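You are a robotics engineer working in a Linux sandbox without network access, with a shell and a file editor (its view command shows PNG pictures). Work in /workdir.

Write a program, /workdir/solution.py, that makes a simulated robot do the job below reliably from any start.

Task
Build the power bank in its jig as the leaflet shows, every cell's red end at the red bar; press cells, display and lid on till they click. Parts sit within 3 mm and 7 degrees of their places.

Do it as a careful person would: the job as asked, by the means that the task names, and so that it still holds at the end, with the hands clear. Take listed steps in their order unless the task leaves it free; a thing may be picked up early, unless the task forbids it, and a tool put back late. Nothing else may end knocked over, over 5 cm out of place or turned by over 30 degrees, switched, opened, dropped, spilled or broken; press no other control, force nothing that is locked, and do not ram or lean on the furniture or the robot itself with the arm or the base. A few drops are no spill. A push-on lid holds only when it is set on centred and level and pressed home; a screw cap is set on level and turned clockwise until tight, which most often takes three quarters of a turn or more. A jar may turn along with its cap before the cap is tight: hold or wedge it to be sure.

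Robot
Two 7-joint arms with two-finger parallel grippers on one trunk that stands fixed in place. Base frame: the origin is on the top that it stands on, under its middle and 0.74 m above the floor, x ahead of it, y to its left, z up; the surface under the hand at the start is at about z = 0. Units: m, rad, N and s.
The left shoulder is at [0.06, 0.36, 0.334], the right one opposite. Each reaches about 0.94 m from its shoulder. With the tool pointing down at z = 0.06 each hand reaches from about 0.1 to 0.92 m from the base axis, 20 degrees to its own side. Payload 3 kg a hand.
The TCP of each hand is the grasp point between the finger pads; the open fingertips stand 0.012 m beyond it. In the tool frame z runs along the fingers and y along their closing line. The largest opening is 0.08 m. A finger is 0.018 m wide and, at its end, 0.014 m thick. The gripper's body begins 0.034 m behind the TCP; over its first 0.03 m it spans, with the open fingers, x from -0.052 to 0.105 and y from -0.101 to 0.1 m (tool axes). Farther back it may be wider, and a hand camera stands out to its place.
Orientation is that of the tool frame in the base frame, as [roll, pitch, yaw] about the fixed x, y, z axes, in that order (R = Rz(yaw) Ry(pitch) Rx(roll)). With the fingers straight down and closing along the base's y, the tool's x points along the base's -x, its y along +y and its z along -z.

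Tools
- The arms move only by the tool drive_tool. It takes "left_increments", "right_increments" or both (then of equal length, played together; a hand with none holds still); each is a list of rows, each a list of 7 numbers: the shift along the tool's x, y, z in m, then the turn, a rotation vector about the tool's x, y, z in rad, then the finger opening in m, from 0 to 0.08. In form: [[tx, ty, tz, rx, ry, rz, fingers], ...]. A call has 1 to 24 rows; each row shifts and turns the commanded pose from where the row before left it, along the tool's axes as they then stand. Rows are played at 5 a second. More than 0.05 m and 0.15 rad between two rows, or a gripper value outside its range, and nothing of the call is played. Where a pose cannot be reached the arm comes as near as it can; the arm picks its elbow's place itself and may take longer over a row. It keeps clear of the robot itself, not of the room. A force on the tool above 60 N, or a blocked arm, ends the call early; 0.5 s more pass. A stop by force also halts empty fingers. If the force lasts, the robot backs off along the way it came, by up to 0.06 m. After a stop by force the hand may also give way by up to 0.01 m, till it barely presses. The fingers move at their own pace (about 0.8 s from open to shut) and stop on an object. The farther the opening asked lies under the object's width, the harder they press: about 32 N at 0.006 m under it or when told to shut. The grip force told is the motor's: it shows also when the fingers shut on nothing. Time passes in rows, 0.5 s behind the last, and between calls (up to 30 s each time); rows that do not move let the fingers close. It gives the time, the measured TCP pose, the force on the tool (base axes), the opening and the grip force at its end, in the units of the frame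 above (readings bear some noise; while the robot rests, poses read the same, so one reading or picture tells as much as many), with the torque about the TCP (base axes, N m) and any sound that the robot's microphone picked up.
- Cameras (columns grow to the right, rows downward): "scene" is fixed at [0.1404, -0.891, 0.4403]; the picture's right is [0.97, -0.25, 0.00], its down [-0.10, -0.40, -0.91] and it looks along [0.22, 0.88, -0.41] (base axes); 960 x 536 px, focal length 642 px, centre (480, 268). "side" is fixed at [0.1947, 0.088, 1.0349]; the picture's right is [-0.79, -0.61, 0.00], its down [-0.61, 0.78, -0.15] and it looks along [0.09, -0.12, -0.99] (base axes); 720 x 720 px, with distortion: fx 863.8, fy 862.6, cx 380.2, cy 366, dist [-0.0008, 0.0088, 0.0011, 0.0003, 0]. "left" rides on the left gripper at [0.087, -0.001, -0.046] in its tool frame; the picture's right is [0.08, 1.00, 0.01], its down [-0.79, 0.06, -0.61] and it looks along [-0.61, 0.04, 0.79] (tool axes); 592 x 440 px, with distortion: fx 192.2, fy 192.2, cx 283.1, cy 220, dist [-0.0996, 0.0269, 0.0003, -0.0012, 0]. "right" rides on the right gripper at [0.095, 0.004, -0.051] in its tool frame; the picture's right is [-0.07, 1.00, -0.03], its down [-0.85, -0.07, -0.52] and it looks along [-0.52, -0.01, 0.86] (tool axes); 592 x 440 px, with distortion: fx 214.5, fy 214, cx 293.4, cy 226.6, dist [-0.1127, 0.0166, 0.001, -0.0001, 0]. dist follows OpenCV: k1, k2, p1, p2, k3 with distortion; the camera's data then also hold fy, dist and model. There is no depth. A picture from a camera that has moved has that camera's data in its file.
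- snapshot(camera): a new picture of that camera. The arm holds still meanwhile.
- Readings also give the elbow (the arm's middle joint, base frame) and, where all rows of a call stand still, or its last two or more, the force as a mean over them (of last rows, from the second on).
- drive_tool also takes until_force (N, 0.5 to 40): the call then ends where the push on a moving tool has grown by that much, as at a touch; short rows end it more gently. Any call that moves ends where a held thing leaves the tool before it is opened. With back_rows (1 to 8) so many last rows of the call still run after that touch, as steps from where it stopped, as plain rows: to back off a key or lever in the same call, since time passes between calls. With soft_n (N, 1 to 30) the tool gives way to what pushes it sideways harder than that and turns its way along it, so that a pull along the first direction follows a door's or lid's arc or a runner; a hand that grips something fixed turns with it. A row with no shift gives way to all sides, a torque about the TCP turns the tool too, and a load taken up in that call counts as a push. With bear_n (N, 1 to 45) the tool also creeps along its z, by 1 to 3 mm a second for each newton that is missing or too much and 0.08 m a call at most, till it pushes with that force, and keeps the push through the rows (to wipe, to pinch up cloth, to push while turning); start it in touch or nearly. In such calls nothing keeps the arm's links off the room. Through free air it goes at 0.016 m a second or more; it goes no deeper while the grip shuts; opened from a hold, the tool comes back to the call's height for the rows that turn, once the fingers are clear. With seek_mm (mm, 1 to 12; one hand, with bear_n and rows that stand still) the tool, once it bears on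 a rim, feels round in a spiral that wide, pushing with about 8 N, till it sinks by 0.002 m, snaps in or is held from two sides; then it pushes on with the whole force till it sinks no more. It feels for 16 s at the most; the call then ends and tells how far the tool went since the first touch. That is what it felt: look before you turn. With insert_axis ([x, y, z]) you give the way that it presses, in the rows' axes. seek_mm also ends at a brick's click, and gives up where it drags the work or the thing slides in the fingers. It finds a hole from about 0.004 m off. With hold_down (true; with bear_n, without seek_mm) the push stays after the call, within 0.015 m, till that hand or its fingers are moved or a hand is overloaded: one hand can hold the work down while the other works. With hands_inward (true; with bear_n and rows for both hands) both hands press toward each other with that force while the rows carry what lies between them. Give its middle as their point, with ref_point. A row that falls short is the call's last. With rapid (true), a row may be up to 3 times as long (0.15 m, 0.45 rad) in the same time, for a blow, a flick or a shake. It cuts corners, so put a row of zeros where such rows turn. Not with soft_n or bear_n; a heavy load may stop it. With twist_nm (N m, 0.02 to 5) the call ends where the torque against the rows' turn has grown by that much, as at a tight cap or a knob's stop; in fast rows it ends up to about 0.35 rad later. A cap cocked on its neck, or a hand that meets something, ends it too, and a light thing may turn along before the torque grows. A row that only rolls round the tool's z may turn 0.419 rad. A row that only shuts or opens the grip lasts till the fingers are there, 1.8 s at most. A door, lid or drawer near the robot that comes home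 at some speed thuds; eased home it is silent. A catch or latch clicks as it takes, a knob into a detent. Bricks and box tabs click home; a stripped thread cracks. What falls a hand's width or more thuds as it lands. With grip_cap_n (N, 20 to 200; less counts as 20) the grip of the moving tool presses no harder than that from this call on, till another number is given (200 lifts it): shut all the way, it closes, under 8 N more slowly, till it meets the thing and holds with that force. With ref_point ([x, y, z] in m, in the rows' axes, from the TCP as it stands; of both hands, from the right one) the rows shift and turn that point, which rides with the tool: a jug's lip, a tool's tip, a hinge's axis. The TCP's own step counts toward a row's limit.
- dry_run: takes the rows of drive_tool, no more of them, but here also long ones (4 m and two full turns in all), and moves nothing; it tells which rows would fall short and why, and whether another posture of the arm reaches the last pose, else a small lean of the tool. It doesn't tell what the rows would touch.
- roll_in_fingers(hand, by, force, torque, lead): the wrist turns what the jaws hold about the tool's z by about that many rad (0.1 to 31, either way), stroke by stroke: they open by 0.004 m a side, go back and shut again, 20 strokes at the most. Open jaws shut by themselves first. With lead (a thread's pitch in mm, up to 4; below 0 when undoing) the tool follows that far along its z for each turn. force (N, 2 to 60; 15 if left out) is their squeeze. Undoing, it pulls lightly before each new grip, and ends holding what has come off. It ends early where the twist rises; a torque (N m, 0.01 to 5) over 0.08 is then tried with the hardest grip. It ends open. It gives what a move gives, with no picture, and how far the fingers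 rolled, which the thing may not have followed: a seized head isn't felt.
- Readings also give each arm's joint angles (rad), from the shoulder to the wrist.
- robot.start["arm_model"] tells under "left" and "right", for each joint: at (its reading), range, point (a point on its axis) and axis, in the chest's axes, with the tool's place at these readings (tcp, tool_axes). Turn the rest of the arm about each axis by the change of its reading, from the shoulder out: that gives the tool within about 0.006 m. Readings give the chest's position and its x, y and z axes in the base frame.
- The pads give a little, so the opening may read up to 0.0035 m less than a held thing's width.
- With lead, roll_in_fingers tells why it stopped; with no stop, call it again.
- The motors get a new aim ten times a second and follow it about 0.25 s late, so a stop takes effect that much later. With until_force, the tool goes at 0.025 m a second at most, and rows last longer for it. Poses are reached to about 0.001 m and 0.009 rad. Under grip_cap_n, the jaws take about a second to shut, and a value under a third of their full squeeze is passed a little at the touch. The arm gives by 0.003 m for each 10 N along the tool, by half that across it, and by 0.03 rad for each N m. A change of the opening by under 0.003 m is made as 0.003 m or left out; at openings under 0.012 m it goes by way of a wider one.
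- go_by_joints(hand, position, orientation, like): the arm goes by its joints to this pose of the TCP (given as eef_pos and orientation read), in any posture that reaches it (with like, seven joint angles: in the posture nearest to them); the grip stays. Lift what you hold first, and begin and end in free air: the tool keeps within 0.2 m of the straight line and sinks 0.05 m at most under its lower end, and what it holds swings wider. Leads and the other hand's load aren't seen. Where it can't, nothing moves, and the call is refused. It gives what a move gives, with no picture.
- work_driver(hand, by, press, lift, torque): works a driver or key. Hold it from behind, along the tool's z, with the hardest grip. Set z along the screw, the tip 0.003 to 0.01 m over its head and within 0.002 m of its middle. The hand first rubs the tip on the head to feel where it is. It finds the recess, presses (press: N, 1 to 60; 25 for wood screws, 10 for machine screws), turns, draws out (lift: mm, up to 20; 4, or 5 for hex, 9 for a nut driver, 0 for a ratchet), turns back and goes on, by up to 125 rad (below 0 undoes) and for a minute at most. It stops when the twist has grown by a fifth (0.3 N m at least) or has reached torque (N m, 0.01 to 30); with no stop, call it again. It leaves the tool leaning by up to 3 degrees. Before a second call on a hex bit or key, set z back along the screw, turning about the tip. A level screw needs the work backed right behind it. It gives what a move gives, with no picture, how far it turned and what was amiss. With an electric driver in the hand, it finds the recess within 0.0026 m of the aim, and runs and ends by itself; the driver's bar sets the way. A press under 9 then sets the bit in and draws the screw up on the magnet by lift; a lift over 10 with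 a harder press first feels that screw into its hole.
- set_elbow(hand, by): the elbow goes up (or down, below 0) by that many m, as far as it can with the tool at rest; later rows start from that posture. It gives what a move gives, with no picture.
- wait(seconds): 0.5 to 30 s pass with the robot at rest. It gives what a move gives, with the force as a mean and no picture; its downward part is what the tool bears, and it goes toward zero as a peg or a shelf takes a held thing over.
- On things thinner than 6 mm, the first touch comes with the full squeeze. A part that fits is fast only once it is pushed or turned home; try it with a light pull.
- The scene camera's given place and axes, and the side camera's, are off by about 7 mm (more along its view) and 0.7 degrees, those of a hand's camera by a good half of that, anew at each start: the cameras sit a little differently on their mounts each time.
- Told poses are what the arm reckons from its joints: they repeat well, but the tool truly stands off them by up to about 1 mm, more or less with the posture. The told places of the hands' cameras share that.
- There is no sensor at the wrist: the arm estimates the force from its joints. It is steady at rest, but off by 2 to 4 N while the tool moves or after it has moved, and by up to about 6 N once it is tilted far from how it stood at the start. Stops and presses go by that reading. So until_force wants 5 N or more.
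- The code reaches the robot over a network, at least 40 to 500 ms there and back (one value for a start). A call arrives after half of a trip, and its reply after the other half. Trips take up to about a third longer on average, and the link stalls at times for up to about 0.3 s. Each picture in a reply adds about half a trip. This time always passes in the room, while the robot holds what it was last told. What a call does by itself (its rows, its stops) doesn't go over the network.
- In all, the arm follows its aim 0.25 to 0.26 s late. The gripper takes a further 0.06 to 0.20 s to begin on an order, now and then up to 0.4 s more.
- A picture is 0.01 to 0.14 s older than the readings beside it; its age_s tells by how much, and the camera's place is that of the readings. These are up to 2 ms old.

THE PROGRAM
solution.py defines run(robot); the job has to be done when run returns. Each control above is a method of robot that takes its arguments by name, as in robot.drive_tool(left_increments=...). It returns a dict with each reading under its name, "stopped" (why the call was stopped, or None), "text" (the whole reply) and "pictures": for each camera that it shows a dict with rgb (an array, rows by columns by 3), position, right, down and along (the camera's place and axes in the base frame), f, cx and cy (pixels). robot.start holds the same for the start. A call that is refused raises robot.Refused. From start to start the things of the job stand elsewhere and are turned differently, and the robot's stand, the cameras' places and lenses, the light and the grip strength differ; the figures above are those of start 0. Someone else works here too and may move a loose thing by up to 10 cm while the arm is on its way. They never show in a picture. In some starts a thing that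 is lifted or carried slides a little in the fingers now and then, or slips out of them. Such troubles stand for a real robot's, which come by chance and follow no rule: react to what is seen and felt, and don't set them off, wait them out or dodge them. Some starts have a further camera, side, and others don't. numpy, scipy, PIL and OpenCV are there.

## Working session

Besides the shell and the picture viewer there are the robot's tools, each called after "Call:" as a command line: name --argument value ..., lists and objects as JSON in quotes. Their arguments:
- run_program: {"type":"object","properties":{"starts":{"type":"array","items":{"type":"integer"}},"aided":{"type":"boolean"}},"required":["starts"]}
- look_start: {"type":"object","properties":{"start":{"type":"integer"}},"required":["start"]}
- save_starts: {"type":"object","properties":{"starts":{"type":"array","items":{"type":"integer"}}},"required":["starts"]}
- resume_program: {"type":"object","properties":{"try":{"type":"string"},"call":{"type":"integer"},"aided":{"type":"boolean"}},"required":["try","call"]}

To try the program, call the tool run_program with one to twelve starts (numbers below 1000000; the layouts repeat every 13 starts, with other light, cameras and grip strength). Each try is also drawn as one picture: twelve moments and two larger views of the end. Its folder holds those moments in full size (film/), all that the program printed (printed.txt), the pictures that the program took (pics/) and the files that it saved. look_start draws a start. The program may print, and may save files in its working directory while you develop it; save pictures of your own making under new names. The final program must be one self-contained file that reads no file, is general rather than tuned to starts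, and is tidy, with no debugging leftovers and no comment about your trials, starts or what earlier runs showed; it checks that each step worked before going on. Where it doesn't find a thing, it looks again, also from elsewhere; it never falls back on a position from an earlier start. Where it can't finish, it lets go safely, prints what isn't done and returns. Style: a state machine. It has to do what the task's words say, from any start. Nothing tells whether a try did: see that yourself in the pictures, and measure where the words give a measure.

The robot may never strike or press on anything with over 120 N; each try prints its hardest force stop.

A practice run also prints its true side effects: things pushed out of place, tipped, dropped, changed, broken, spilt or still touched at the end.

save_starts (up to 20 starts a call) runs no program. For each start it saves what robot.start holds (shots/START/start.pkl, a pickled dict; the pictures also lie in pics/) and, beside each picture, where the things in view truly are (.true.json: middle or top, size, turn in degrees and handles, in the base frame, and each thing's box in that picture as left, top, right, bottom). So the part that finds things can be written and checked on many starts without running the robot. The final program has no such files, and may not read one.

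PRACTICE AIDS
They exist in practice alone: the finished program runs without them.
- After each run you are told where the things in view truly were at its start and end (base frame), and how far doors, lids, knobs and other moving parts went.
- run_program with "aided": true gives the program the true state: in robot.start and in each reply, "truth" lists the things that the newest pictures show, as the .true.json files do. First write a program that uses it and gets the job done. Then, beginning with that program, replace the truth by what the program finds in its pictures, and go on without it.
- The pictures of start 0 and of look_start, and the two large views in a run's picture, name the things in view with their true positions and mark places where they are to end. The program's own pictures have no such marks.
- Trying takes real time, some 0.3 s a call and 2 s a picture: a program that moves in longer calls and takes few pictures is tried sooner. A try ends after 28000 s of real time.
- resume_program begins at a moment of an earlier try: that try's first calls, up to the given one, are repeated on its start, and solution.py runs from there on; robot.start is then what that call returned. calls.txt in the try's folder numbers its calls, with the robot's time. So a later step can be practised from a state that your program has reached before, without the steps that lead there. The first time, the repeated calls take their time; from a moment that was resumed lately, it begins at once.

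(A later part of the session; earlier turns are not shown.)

View /workdir/v/side0.png

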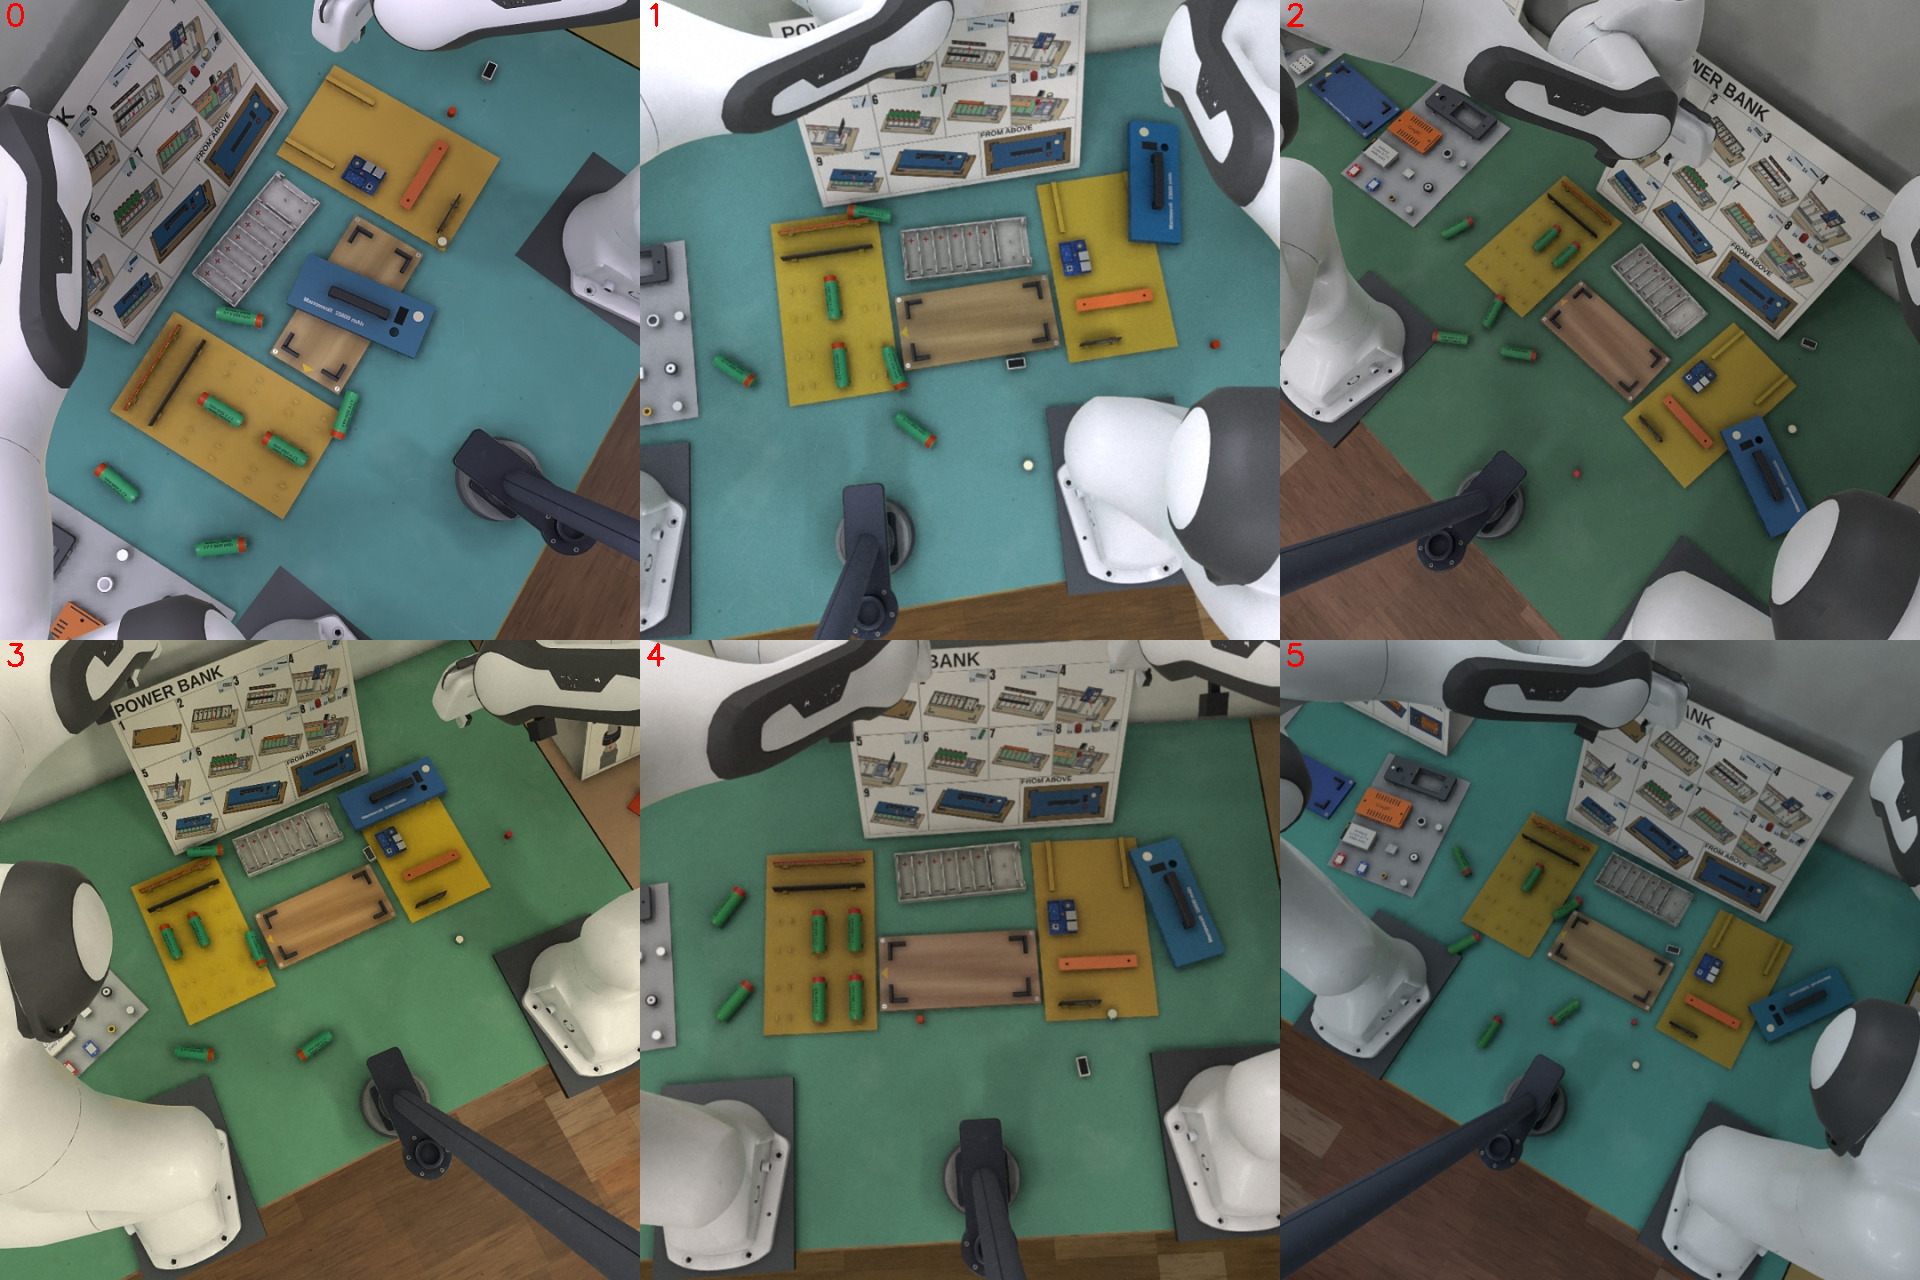

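View /workdir/v/side1.png

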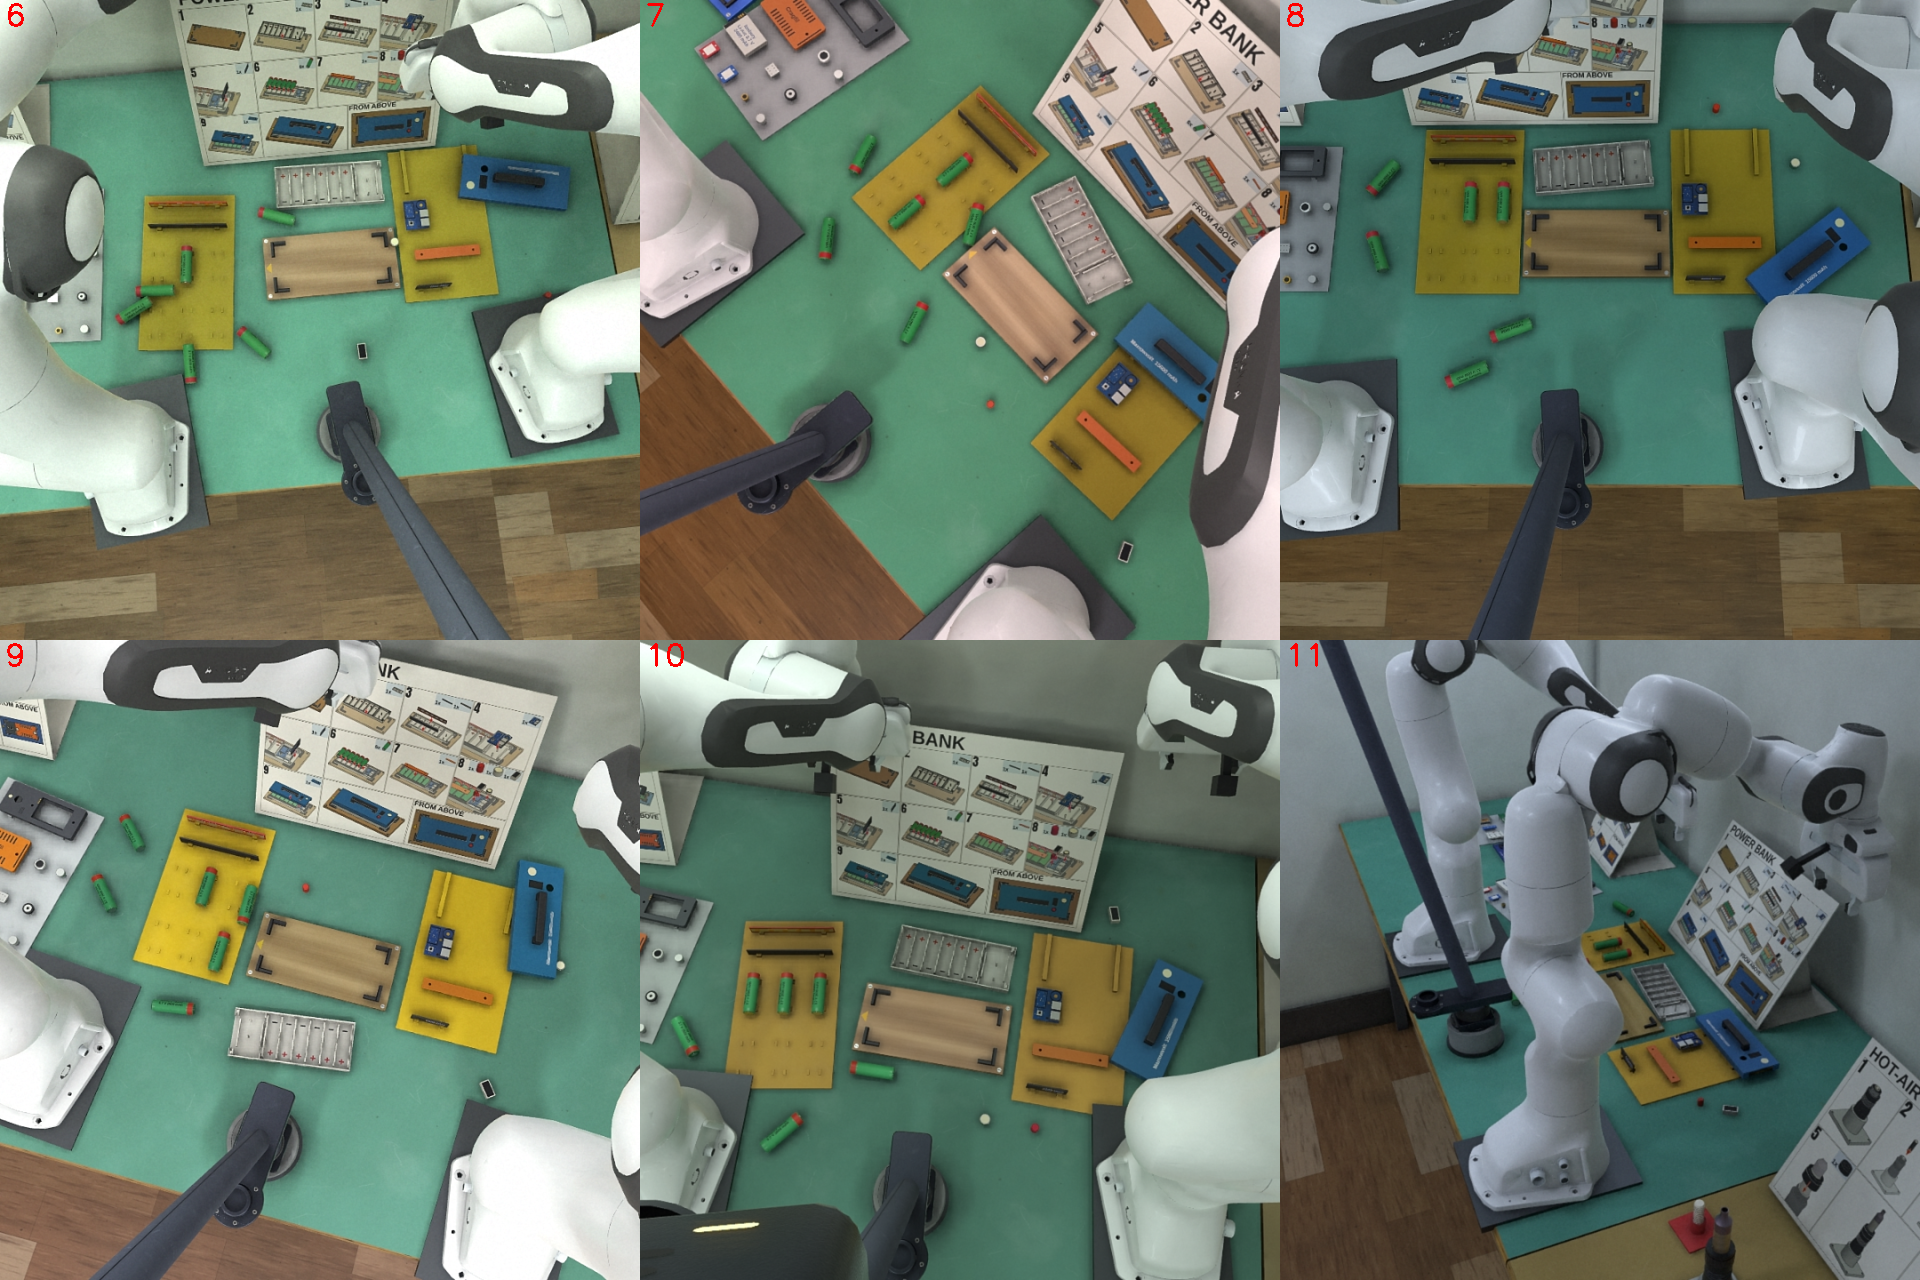

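View /workdir/v/side2.png

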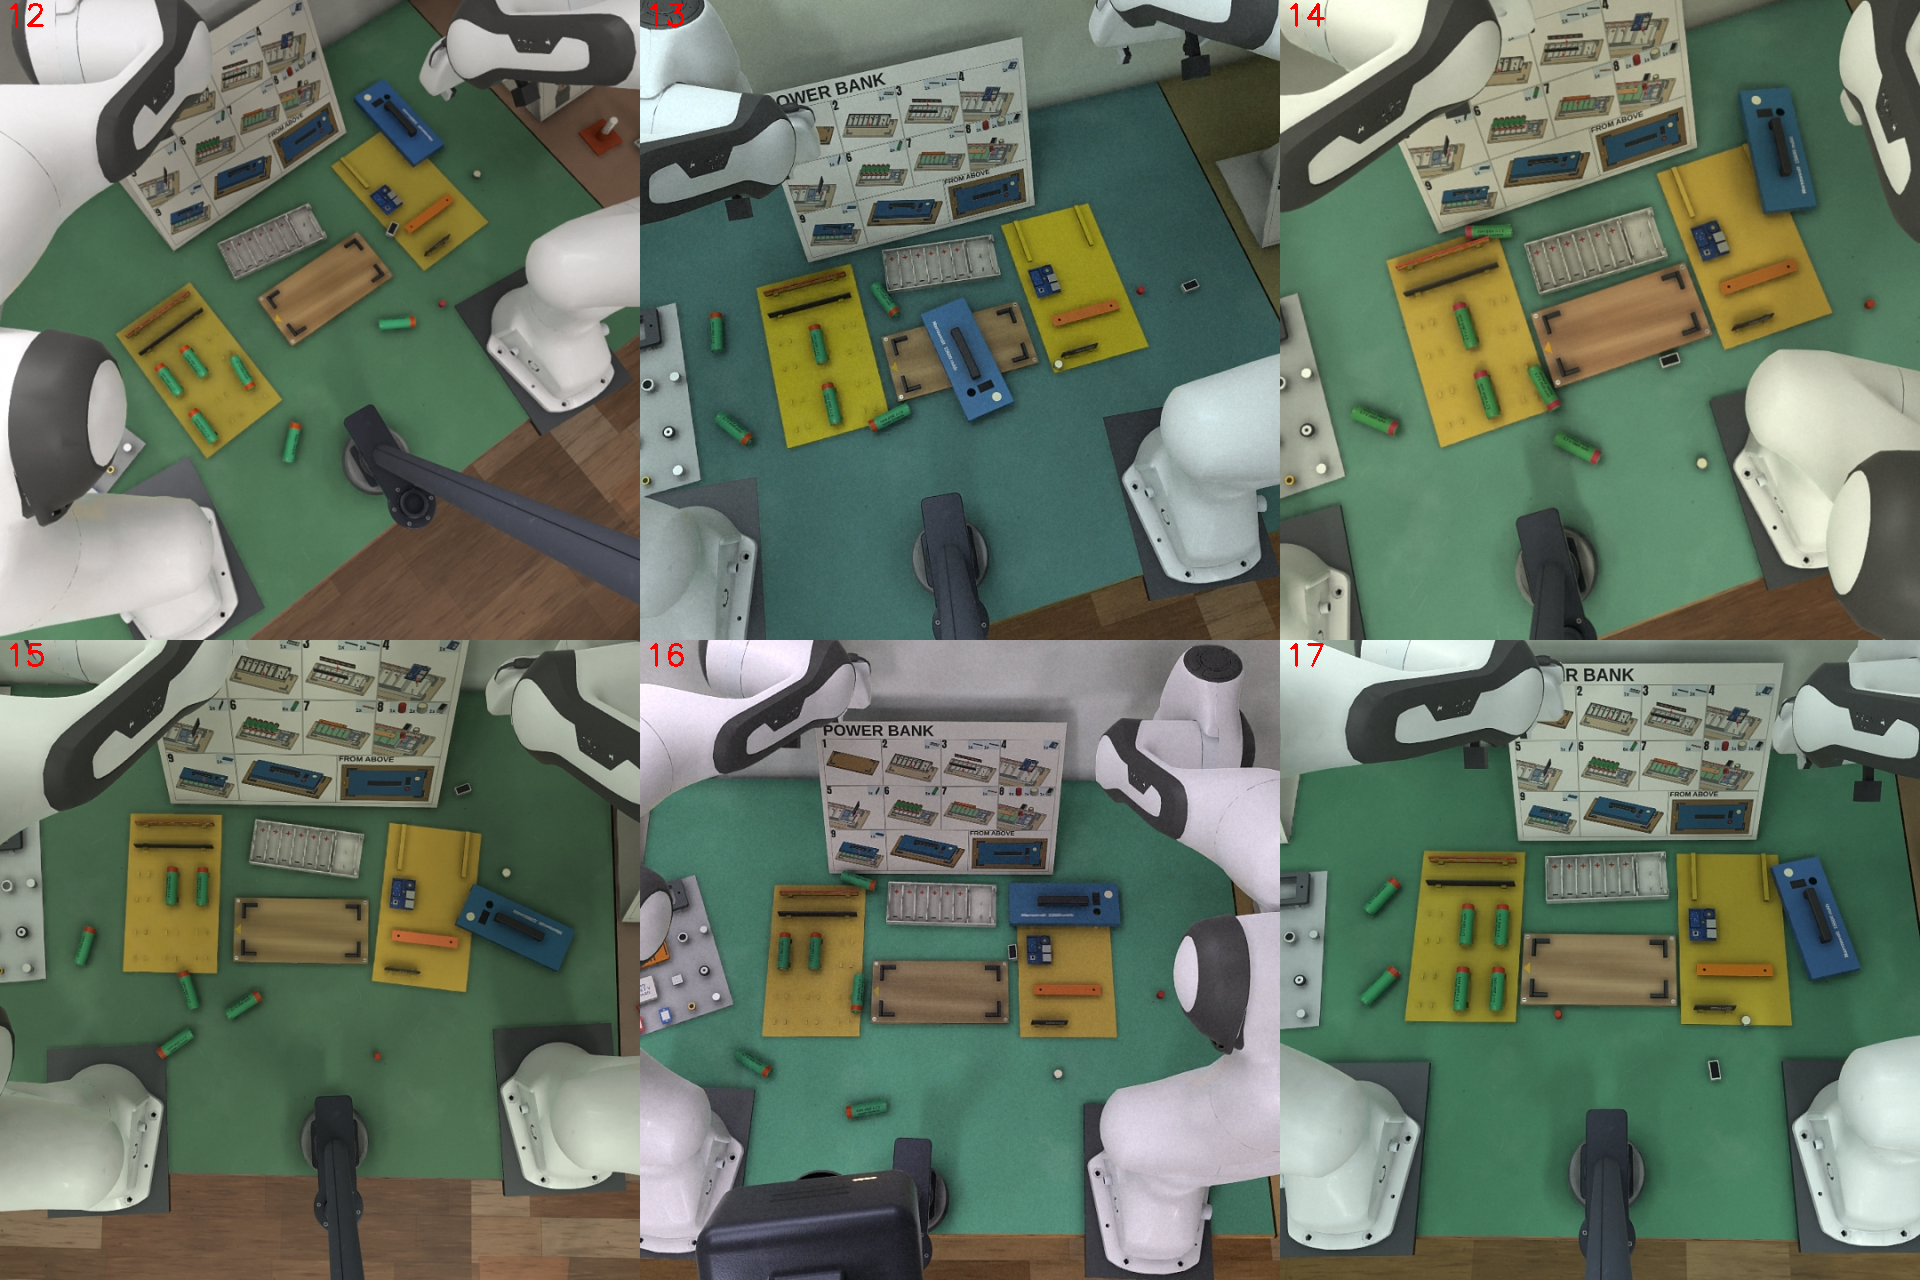

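```bash
cd /workdir; cat > tab.py <<'E'
import json,pickle,numpy as np,glob
rows={}
for s in range(20):
    T={}
    best=max((json.load(open(f))['things'] for f in glob.glob(f'shots/{s}/pics/*.true.json')),key=len)
    for t in best: rows.setdefault(t['name'],[]).append((s,t))
for n,l in rows.items():
    print(n)
    if n=='round cell':
        print(' ',sorted({(s,tuple(t['size'])) for s,t in l if s<15}))
        c=np.array([t['centre'] for s,t in l]); print(c.min(0),c.max(0)); continue
    for s,t in l:
        if s<14: print(' ',s,*[int(round(1000*x)) for x in t['centre']],'|',*[int(round(1000*x)) for x in t['size']],'|',int(t['yaw']),t['tilt'],'|',*[int(round(1000*x)) for x in t['foot_top_z']])
E
python3 tab.py
python3 -c "
import pickle,numpy as np
from scipy.spatial.transform import Rotation as R
np.set_printoptions(precision=3,suppress=True,linewidth=200)
for s in range(12):
    d=pickle.load(open(f'shots/{s}/start.pkl','rb'))
    for h in ['left','right']:
        p=d['pictures'][h]; M=R.from_euler('xyz',d[h+'_orientation']).as_matrix()
        print(s,h[0],d[h+'_eef_pos'],p['rgb'].shape[:2],p['f'],M.T@(p['position']-d[h+'_eef_pos']),M.T@p['along'],p['model'])
"
```

```text
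power bank shell
  0 453 -61 11 | 186 75 23 | -91 0 | 0 23
  1 413 -166 6 | 195 79 24 | -88 0 | -5 18
  2 463 22 8 | 179 72 22 | -101 0 | -3 19
  3 495 -20 5 | 187 75 23 | -89 0 | -6 16
  4 461 -2 2 | 198 80 24 | -88 0 | -10 14
  5 447 35 3 | 180 73 22 | -90 0 | -8 14
  6 446 -65 2 | 197 80 24 | -98 0 | -10 14
  7 458 -8 3 | 178 72 22 | -104 0 | -8 14
  8 457 -75 8 | 199 80 24 | -90 0 | -4 20
  9 156 14 8 | 183 74 22 | 102 0 | -3 20
  10 381 -33 4 | 197 80 24 | -98 0 | -8 16
  11 397 16 5 | 185 75 23 | -94 0 | -6 16
  12 424 -42 9 | 183 74 22 | -93 0 | -2 20
  13 453 -61 11 | 186 75 23 | -91 0 | 0 23
red contact bar
  0 451 163 12 | 134 2 17 | -84 0 | 4 21
  1 466 49 7 | 140 2 18 | -87 0 | -1 16
  2 515 235 9 | 128 2 16 | -94 0 | 1 17
  3 504 192 6 | 134 2 17 | -88 0 | -3 14
  4 491 217 3 | 142 3 18 | -91 0 | -6 12
  5 463 232 4 | 129 2 16 | -89 0 | -4 12
  6 462 194 3 | 142 3 18 | -102 0 | -6 12
  7 491 195 4 | 128 2 16 | -87 0 | -4 12
  8 525 123 9 | 143 3 18 | -95 0 | 0 18
  9 447 232 9 | 131 2 17 | -86 0 | 1 18
  10 409 242 5 | 142 3 18 | -85 0 | -3 14
  11 463 221 6 | 133 2 17 | -88 0 | -2 15
  12 398 198 10 | 132 2 17 | -81 0 | 2 18
  13 451 163 12 | 134 2 17 | -84 0 | 4 21
black contact bar
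  0 412 158 12 | 134 2 17 | -84 0 | 4 21
  1 425 46 7 | 140 2 18 | -86 0 | -1 16
  2 477 238 9 | 128 2 16 | -94 0 | 1 17
  3 465 190 6 | 134 2 17 | -88 0 | -3 14
  4 449 218 3 | 142 3 18 | -91 0 | -6 12
  5 425 232 4 | 129 2 16 | -89 0 | -4 12
  6 421 203 3 | 142 3 18 | -102 0 | -6 12
  7 453 194 4 | 128 2 16 | -87 0 | -4 12
  8 483 127 9 | 143 3 18 | -95 0 | 0 18
  9 408 229 9 | 131 2 17 | -86 0 | 1 18
  10 367 239 5 | 142 3 18 | -85 0 | -3 14
  11 424 220 6 | 133 2 17 | -88 0 | -2 15
  12 359 192 10 | 132 2 17 | -81 0 | 2 18
  13 412 158 12 | 134 2 17 | -84 0 | 4 21
power bank board
  0 391 -222 16 | 40 52 10 | -84 0 | 11 21
  1 381 -331 11 | 41 54 10 | -86 0 | 6 16
  2 380 -129 12 | 38 49 10 | -100 0 | 7 17
  3 416 -187 9 | 40 52 10 | -88 0 | 4 14
  4 375 -154 7 | 42 55 11 | -91 0 | 2 12
  5 369 -146 8 | 38 50 10 | -89 0 | 3 12
  6 354 -207 7 | 42 55 10 | -97 0 | 2 12
  7 357 -197 7 | 38 49 9 | -84 0 | 3 12
  8 383 -238 13 | 42 55 11 | -95 0 | 7 18
  9 374 -151 13 | 39 51 10 | -86 0 | 8 18
  10 309 -190 9 | 42 55 10 | -95 0 | 4 14
  11 371 -157 10 | 39 51 10 | -88 0 | 5 15
  12 391 -264 14 | 39 51 10 | -82 0 | 9 18
  13 391 -222 16 | 40 52 10 | -84 0 | 11 21
port plate
  0 264 -249 14 | 2 58 20 | 6 0 | 4 24
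  1 248 -352 9 | 2 61 21 | 4 0 | -1 20
  2 256 -121 11 | 2 56 19 | -10 0 | 1 20
  3 288 -205 8 | 2 59 20 | 2 0 | -3 18
  4 238 -165 5 | 3 62 22 | -1 0 | -6 16
  5 245 -160 6 | 2 56 20 | 1 0 | -4 16
  6 217 -204 5 | 3 62 21 | -7 0 | -6 16
  7 236 -223 6 | 2 56 19 | 6 0 | -4 15
  8 245 -240 11 | 3 62 22 | -5 0 | 0 22
  9 249 -173 11 | 2 57 20 | 4 0 | 1 21
  10 172 -191 7 | 3 62 21 | -5 0 | -3 18
  11 244 -174 8 | 2 58 20 | 2 0 | -2 18
  12 267 -294 12 | 2 58 20 | 8 0 | 2 22
  13 264 -249 14 | 2 58 20 | 6 0 | 4 24
cell strap
  0 325 -274 12 | 111 18 2 | -84 0 | 11 13
  1 310 -382 7 | 116 19 2 | -86 0 | 6 8
  2 306 -160 9 | 106 17 2 | -100 0 | 7 10
  3 346 -235 6 | 111 18 2 | -88 0 | 4 7
  4 298 -200 3 | 118 19 2 | -91 0 | 2 4
  5 301 -190 4 | 107 17 2 | -89 0 | 3 5
  6 273 -245 3 | 117 19 2 | -97 0 | 2 4
  7 294 -247 4 | 106 17 2 | -84 0 | 3 5
  8 303 -279 9 | 118 19 2 | -95 0 | 7 10
  9 308 -200 9 | 109 18 2 | -86 0 | 8 10
  10 229 -226 5 | 117 19 2 | -95 0 | 4 6
  11 302 -204 6 | 110 18 2 | -88 0 | 5 7
  12 328 -317 10 | 109 18 2 | -82 0 | 9 11
  13 325 -274 12 | 111 18 2 | -84 0 | 11 13
lamp reflector
  0 248 -212 9 | 15 15 10 | 105 0 | 4 14
  1 78 -225 0 | 15 15 10 | 49 0 | -5 5
  2 408 -300 2 | 14 14 10 | 50 0 | -3 7
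  3 204 -220 -1 | 15 15 10 | 176 0 | -6 3
  4 218 -211 0 | 16 16 11 | -79 0 | -6 5
  5 147 -118 -3 | 14 14 10 | 91 0 | -8 2
  6 310 -155 4 | 16 16 10 | 81 0 | -1 9
  7 249 -28 -3 | 14 14 9 | 29 0 | -8 2
  8 434 -415 1 | 16 16 11 | -93 0 | -4 6
  9 400 -340 2 | 14 14 10 | -114 0 | -3 7
  10 120 -100 -2 | 16 16 10 | -158 0 | -8 3
  11 163 20 -1 | 15 15 10 | 74 0 | -6 4
  12 353 -440 3 | 14 14 10 | 93 0 | -2 8
  13 248 -212 9 | 15 15 10 | 105 0 | 4 14
power button
  0 350 -374 7 | 11 11 13 | 166 0 | 0 13
  1 229 -523 2 | 11 11 14 | -3 0 | -5 9
  2 124 -74 3 | 10 10 13 | 153 0 | -3 10
  3 346 -390 0 | 11 11 14 | -94 0 | -6 7
  4 230 73 -3 | 12 12 14 | 102 0 | -10 4
  5 213 -77 -1 | 11 11 13 | 84 0 | -8 5
  6 158 -399 -3 | 12 12 14 | -121 0 | -10 4
  7 203 -103 -1 | 10 10 13 | 59 0 | -8 5
  8 548 -295 3 | 12 12 14 | -126 0 | -4 10
  9 392 76 4 | 11 11 13 | 106 0 | -3 10
  10 114 -175 -1 | 12 12 14 | 12 0 | -8 7
  11 323 -316 1 | 11 11 13 | -66 0 | -6 7
  12 171 -243 5 | 11 11 13 | -107 0 | -2 11
  13 350 -374 7 | 11 11 13 | 166 0 | 0 13
round cell
  [(0, (0.018, 0.064, 0.018)), (1, (0.019, 0.067, 0.019)), (2, (0.017, 0.062, 0.017)), (3, (0.018, 0.065, 0.018)), (4, (0.019, 0.069, 0.019)), (5, (0.018, 0.062, 0.018)), (6, (0.019, 0.068, 0.019)), (7, (0.017, 0.062, 0.017)), (8, (0.019, 0.069, 0.019)), (9, (0.018, 0.063, 0.018)), (10, (0.019, 0.068, 0.019)), (11, (0.018, 0.064, 0.018)), (12, (0.018, 0.063, 0.018)), (13, (0.018, 0.064, 0.018)), (14, (0.019, 0.067, 0.019))]
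[ 0.066 -0.154 -0.001] [0.531 0.386 0.013]
charge display
  0 344 -456 5 | 14 26 10 | 12 0 | 0 10
  1 228 -224 0 | 15 27 10 | -178 0 | -5 5
  2 551 -240 2 | 13 25 10 | 17 0 | -3 7
  3 411 -145 0 | 14 26 10 | -85 18 | -7 7
  4 144 -160 -5 | 15 27 11 | 96 0 | -10 1
  5 368 -72 -3 | 13 25 10 | -166 0 | -8 2
  6 130 -55 -5 | 15 27 10 | 85 0 | -10 1
  7 212 -371 -3 | 13 25 9 | 118 0 | -8 2
  9 181 -285 2 | 14 25 10 | 130 0 | -3 7
  10 486 -300 -2 | 15 27 10 | -82 0 | -8 3
  11 362 -353 -1 | 14 26 10 | -120 0 | -6 4
  12 335 -242 7 | 14 25 10 | 34 0 | 2 12
  13 344 -456 5 | 14 26 10 | 12 0 | 0 10
power bank lid
  0 282 -73 22 | 186 75 29 | -166 0 | 8 37
  1 491 -469 15 | 195 79 30 | -7 8 | -5 36
  2 317 -307 13 | 179 72 28 | 62 1 | -3 29
  3 499 -229 19 | 187 75 29 | -88 0 | 4 33
  4 388 -332 8 | 198 80 31 | 13 2 | -10 25
  5 395 -324 8 | 180 73 28 | 145 2 | -8 24
  6 374 -397 11 | 197 80 30 | 71 5 | -10 32
  7 439 -231 16 | 178 72 28 | -84 0 | 3 30
  8 260 -411 14 | 199 80 31 | -57 2 | -4 32
  9 461 -285 17 | 183 74 28 | 10 8 | -3 36
  10 299 -364 10 | 197 80 30 | -24 2 | -8 28
  11 453 -199 19 | 185 75 29 | -88 0 | 5 33
  12 521 -371 15 | 183 74 28 | 7 2 | -2 31
  13 282 -73 22 | 186 75 29 | -166 0 | 8 37
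leaflet
  8 643 11 129 | 423 194 267 | -94 0 | -4 263
0 l [0.6168, 0.1185, 0.2707] (440, 592) 192.2 [ 0.087 -0.001 -0.046] [-0.611  0.039  0.79 ] radial
0 r [0.45, -0.3185, 0.261] (440, 592) 214.5 [ 0.095  0.003 -0.052] [-0.518 -0.013  0.855] radial
1 l [0.6183, -0.1077, 0.2617] (440, 592) 209.2 [ 0.09  -0.005 -0.048] [-0.574 -0.011  0.819] radial
1 r [0.4626, -0.4869, 0.2977] (440, 592) 170.8 [ 0.09   0.004 -0.048] [-0.572  0.06   0.818] radial
2 l [0.5422, 0.1412, 0.2517] (440, 592) 190.0 [ 0.092 -0.001 -0.047] [-0.568  0.013  0.823] radial
2 r [0.5885, -0.299, 0.2903] (440, 592) 194.9 [ 0.093  0.004 -0.048] [-0.572 -0.02   0.82 ] radial
3 l [0.6635, 0.1801, 0.2991] (440, 592) 179.9 [ 0.087 -0.005 -0.05 ] [-0.493  0.033  0.869] radial
3 r [0.4476, -0.3299, 0.2621] (440, 592) 194.6 [ 0.084  0.005 -0.048] [-0.562 -0.054  0.825] radial
4 l [0.5609, 0.1235, 0.311] (440, 592) 215.9 [ 0.085  0.002 -0.05 ] [-0.516 -0.025  0.856] radial
4 r [0.5874, -0.2866, 0.2771] (440, 592) 184.9 [ 0.086  0.    -0.05 ] [-0.558  0.065  0.827] radial
5 l [0.5636, 0.1592, 0.3035] (440, 592) 174.4 [ 0.091  0.004 -0.049] [-0.541  0.034  0.84 ] radial
5 r [0.6187, -0.3196, 0.2846] (440, 592) 175.4 [ 0.087  0.002 -0.047] [-0.604 -0.026  0.797] radial
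6 l [0.6818, 0.1246, 0.3344] (440, 592) 195.5 [ 0.091  0.003 -0.05 ] [-0.536 -0.029  0.844] radial
6 r [0.4588, -0.2642, 0.2308] (440, 592) 195.6 [ 0.085 -0.005 -0.049] [-0.536  0.017  0.844] radial
7 l [0.6062, 0.2799, 0.2799] (440, 592) 188.4 [ 0.091  0.006 -0.05 ] [-0.626  0.025  0.78 ] radial
7 r [0.4894, -0.2593, 0.3213] (440, 592) 220.8 [ 0.09   0.003 -0.049] [-0.527  0.018  0.85 ] radial
8 l [0.516, 0.0173, 0.3056] (440, 592) 175.5 [ 0.086 -0.005 -0.052] [-0.542 -0.024  0.84 ] radial
8 r [0.4127, -0.4128, 0.2435] (440, 592) 194.3 [ 0.087  0.003 -0.048] [-0.505 -0.034  0.862] radial
9 l [0.5443, 0.1337, 0.2873] (440, 592) 204.7 [ 0.086 -0.001 -0.048] [-0.57   0.034  0.821] radial
9 r [0.5029, -0.341, 0.2458] (440, 592) 186.0 [ 0.091 -0.003 -0.049] [-0.549 -0.044  0.835] radial
10 l [0.5603, 0.1445, 0.2626] (440, 592) 238.0 [ 0.088 -0.004 -0.052] [-0.532 -0.059  0.845] radial
10 r [0.5873, -0.3614, 0.2756] (440, 592) 216.4 [ 0.085  0.004 -0.049] [-0.591  0.033  0.806] radial
11 l [0.5039, 0.2435, 0.2593] (440, 592) 227.1 [ 0.089 -0.003 -0.049] [-0.628 -0.016  0.778] radial
11 r [0.5805, -0.2565, 0.3323] (440, 592) 202.5 [ 0.087  0.004 -0.05 ] [-0.493 -0.025  0.87 ] radial
```

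Call:
look_start --start 4

```text
clock: 0.0
left_eef_pos: [0.5609, 0.1235, 0.311]
left_orientation: [3.141, 0.0, 3.14]
left_wrist_force: [0.0, -0.1, 0.0]
left_wrist_torque: [0.01, -0.01, 0.0]
left_finger_gap: 0.0801
left_gripper_force: 0.0
left_joint angles: [0.344, 0.038, 0.098, 2.077, -0.005, 1.026, 0.443]
left_elbow: [0.1459, 0.3211, 0.6469]
right_eef_pos: [0.5874, -0.2866, 0.2771]
right_orientation: [-3.141, 0.0, 3.142]
right_wrist_force: [0.1, -0.1, 0.0]
right_wrist_torque: [0.01, 0.01, 0.0]
right_finger_gap: 0.0801
right_gripper_force: 0.1
right_joint angles: [0.08, 0.017, 0.058, 2.197, -0.002, 0.927, 0.14]
right_elbow: [0.1468, -0.348, 0.6489]
chest position: [0.0, -0.0001, 0.334]
chest axes: [[1.0, -0.0004, 0.0], [0.0004, 1.0, 0.0], [0.0, 0.0, 1.0]]
pictures: runs/002_start4/pics/000_scene.png, runs/002_start4/pics/000_right.png, runs/002_start4/pics/000_left.png, runs/002_start4/pics/000_side.png
```

```bash
cd /workdir; python3 -c "
import cv2, numpy as np
im=cv2.imread('shots/16/pics/000_side.png')[85:270,190:490]
cv2.imwrite('v/a.png',cv2.resize(im,None,fx=5,fy=5,interpolation=cv2.INTER_CUBIC))
"
```

```text
(no output)
```

View /workdir/v/a.png

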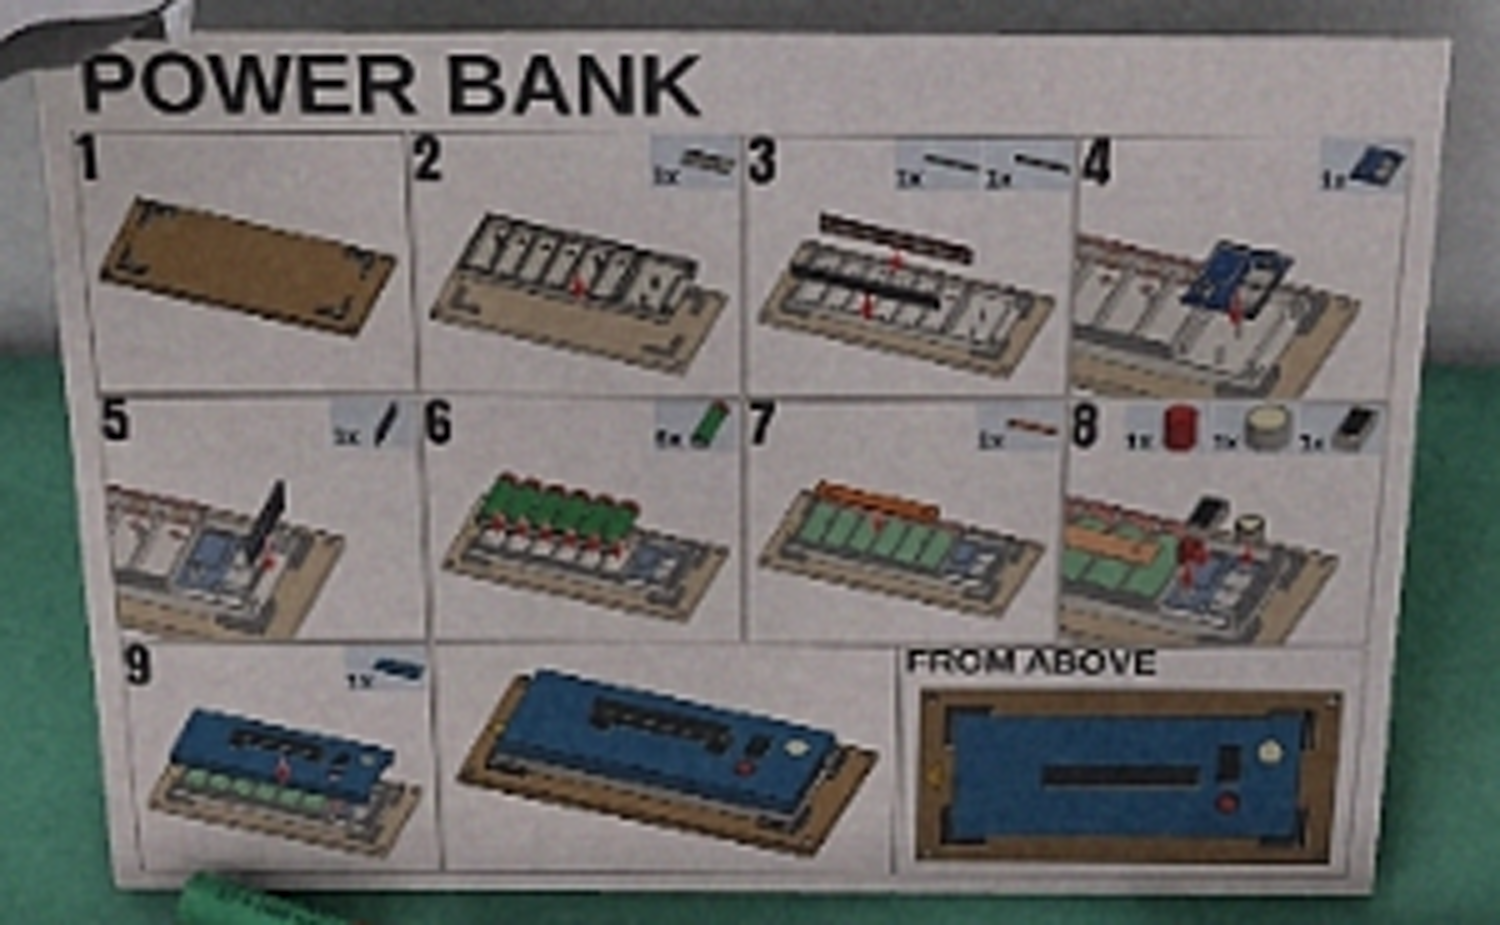

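View /workdir/runs/002_start4/pics/000_scene.png

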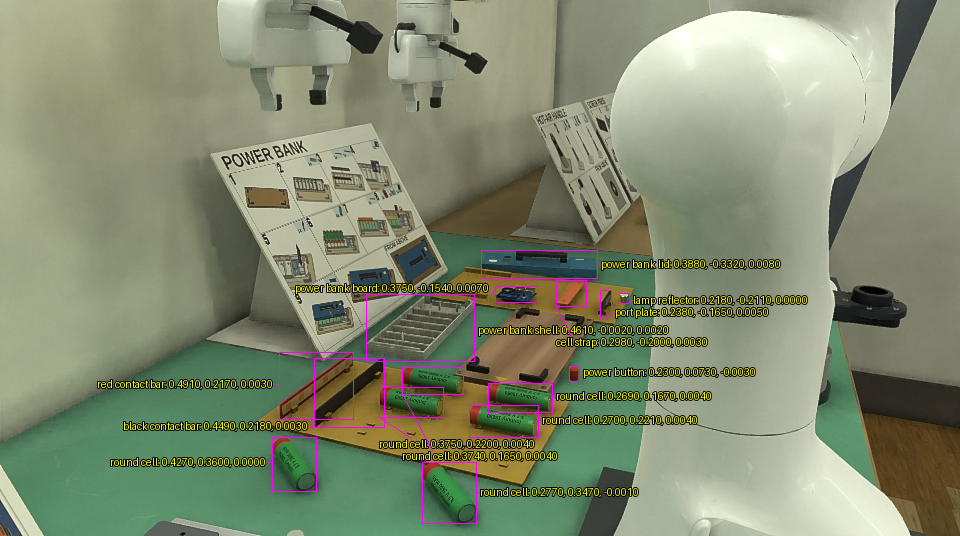

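```bash
cd /workdir; mkdir -p dev; cat > dev/xlib.py <<'E'
import numpy as np, pickle, time, os, cv2
from scipy.spatial.transform import Rotation as Rot
np.set_printoptions(precision=4, suppress=True, linewidth=200)
DOWN = np.diag([-1.0, 1.0, -1.0])
def Rz(a): return Rot.from_rotvec([0,0,a]).as_matrix()
def tool(yaw=0.0, pitch=0.0, roll=0.0):
    return Rz(yaw) @ DOWN @ Rot.from_rotvec([0,pitch,0]).as_matrix() @ Rot.from_rotvec([roll,0,0]).as_matrix()
class X:
    def __init__(s, robot):
        s.r=robot; s.last=robot.start; s.gap={h:min(0.08,robot.start[h+'_finger_gap']) for h in ('left','right')}; s.n=0; s.shots=[]
    def pose(s,h):
        return np.array(s.last[h+'_eef_pos']), Rot.from_euler('xyz',s.last[h+'_orientation']).as_matrix()
    def move(s,h,p=None,R=None,gap=None,step=0.04,turn=0.14,hold=0,**kw):
        p0,R0=s.pose(h)
        p=p0 if p is None else np.array(p,float); R=R0 if R is None else R
        if gap is not None: s.gap[h]=gap
        rv=Rot.from_matrix(R0.T@R).as_rotvec()
        n=max(1,int(np.ceil(np.linalg.norm(p-p0)/step)),int(np.ceil(np.linalg.norm(rv)/turn)))
        rows=[]
        for i in range(n):
            Ri=R0@Rot.from_rotvec(rv*i/n).as_matrix()
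            rows.append([*map(float,Ri.T@(p-p0)/n),*map(float,rv/n),float(s.gap[h])])
        rows+=[[0,0,0,0,0,0,float(s.gap[h])]]*hold
        for i in range(0,len(rows),24):
            t=time.time()
            s.last=s.r.drive_tool(**{h+'_increments':rows[i:i+24]},**kw)
            s.dt=time.time()-t
            if s.last['stopped']: print('STOP',s.last['stopped']); break
        q,Q=s.pose(h)
        s.err=(q-p,Rot.from_matrix(Q@R.T).as_rotvec())
        return s.last
    def snap(s,h,tag=''):
        r=s.r.snapshot(camera=h)
        d=dict(r['pictures'][h]); d['tag']=tag; d['hand']=h; d['truth']=r.get('truth')
        if h in('left','right'):
            src=r if h+'_eef_pos' in r else s.last
            d['p']=src[h+'_eef_pos']; d['rpy']=src[h+'_orientation']; d['gap']=src[h+'_finger_gap']; d['q']=src[h+'_joint angles']
        s.shots.append(d); return r
    def cam_at(s,h,target,R,dist):
        p0,R0=np.array(s.r.start[h+'_eef_pos']),Rot.from_euler('xyz',s.r.start[h+'_orientation']).as_matrix()
        c=s.r.start['pictures'][h]; t=R0.T@(c['position']-p0); a=R0.T@c['along']
        return np.array(target)-R@a*dist-R@t
    def save(s): pickle.dump(s.shots,open('shots.pkl','wb'))
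E
cat > dev/x1.py <<'E'
def run(robot):
    x=X(robot)
    print(os.getcwd(), os.listdir('.'), os.cpu_count())
    print(robot.start['truth'] if not isinstance(robot.start['truth'],list) else robot.start['truth'][:2])
    r=x.move('left',[0.45,0.35,0.32]); print(r['text'], r.keys(), list(r['pictures']), x.dt, x.err)
    x.move('right',[0.45,-0.25,0.30]); print(x.dt,x.err)
    t=time.time(); r=x.snap('right'); print(time.time()-t, r['text'], r.keys())
    # leaflet
    for yy in (-0.11,0.0,0.11):
        x.move('right',[0.47,yy,0.20],tool(0,-0.5)); print(x.err); x.snap('right','leaf')
        x.move('right',[0.55,yy,0.15],tool(0,-0.5)); print(x.err); x.snap('right','leaf')
        x.move('right',[0.60,yy,0.21],tool(0,-0.5)); print(x.err); x.snap('right','leaf')
    x.move('right',[0.45,0,0.2],tool(0,0))
    for name,c in [('shellL',(0.461,0.05)),('shellM',(0.461,0.0)),('shellR',(0.461,-0.07)),('board',(0.375,-0.154)),('strap',(0.298,-0.2)),('plate',(0.238,-0.165)),('jig',(0.31,0.0))]:
        x.move('right',[c[0]+0.04,c[1],0.06],tool(0,0)); 
        x.move('right',[c[0]+0.04,c[1],0.036],tool(0,0)); print(name,x.err); x.snap('right',name)
        x.move('right',[c[0],c[1],0.036],tool(0,0)); x.snap('right',name)
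        for yaw in (-1.4,1.4):
            x.move('right',[c[0],c[1],0.06],tool(yaw/2,0))
            d=np.array([np.cos(yaw),np.sin(yaw)])*0.04
            x.move('right',[c[0]+d[0],c[1]+d[1],0.04],tool(yaw,0)); print(name,x.err); x.snap('right',name)
        x.move('right',[c[0],c[1],0.06],tool(0,0))
    x.save()
E
cat dev/xlib.py dev/x1.py > solution.py; python3 -c "
exec(open('dev/xlib.py').read()); print(tool(0,-0.5))"
```

```text
[[-0.8776  0.      0.4794]
 [ 0.      1.      0.    ]
 [-0.4794  0.     -0.8776]]
```

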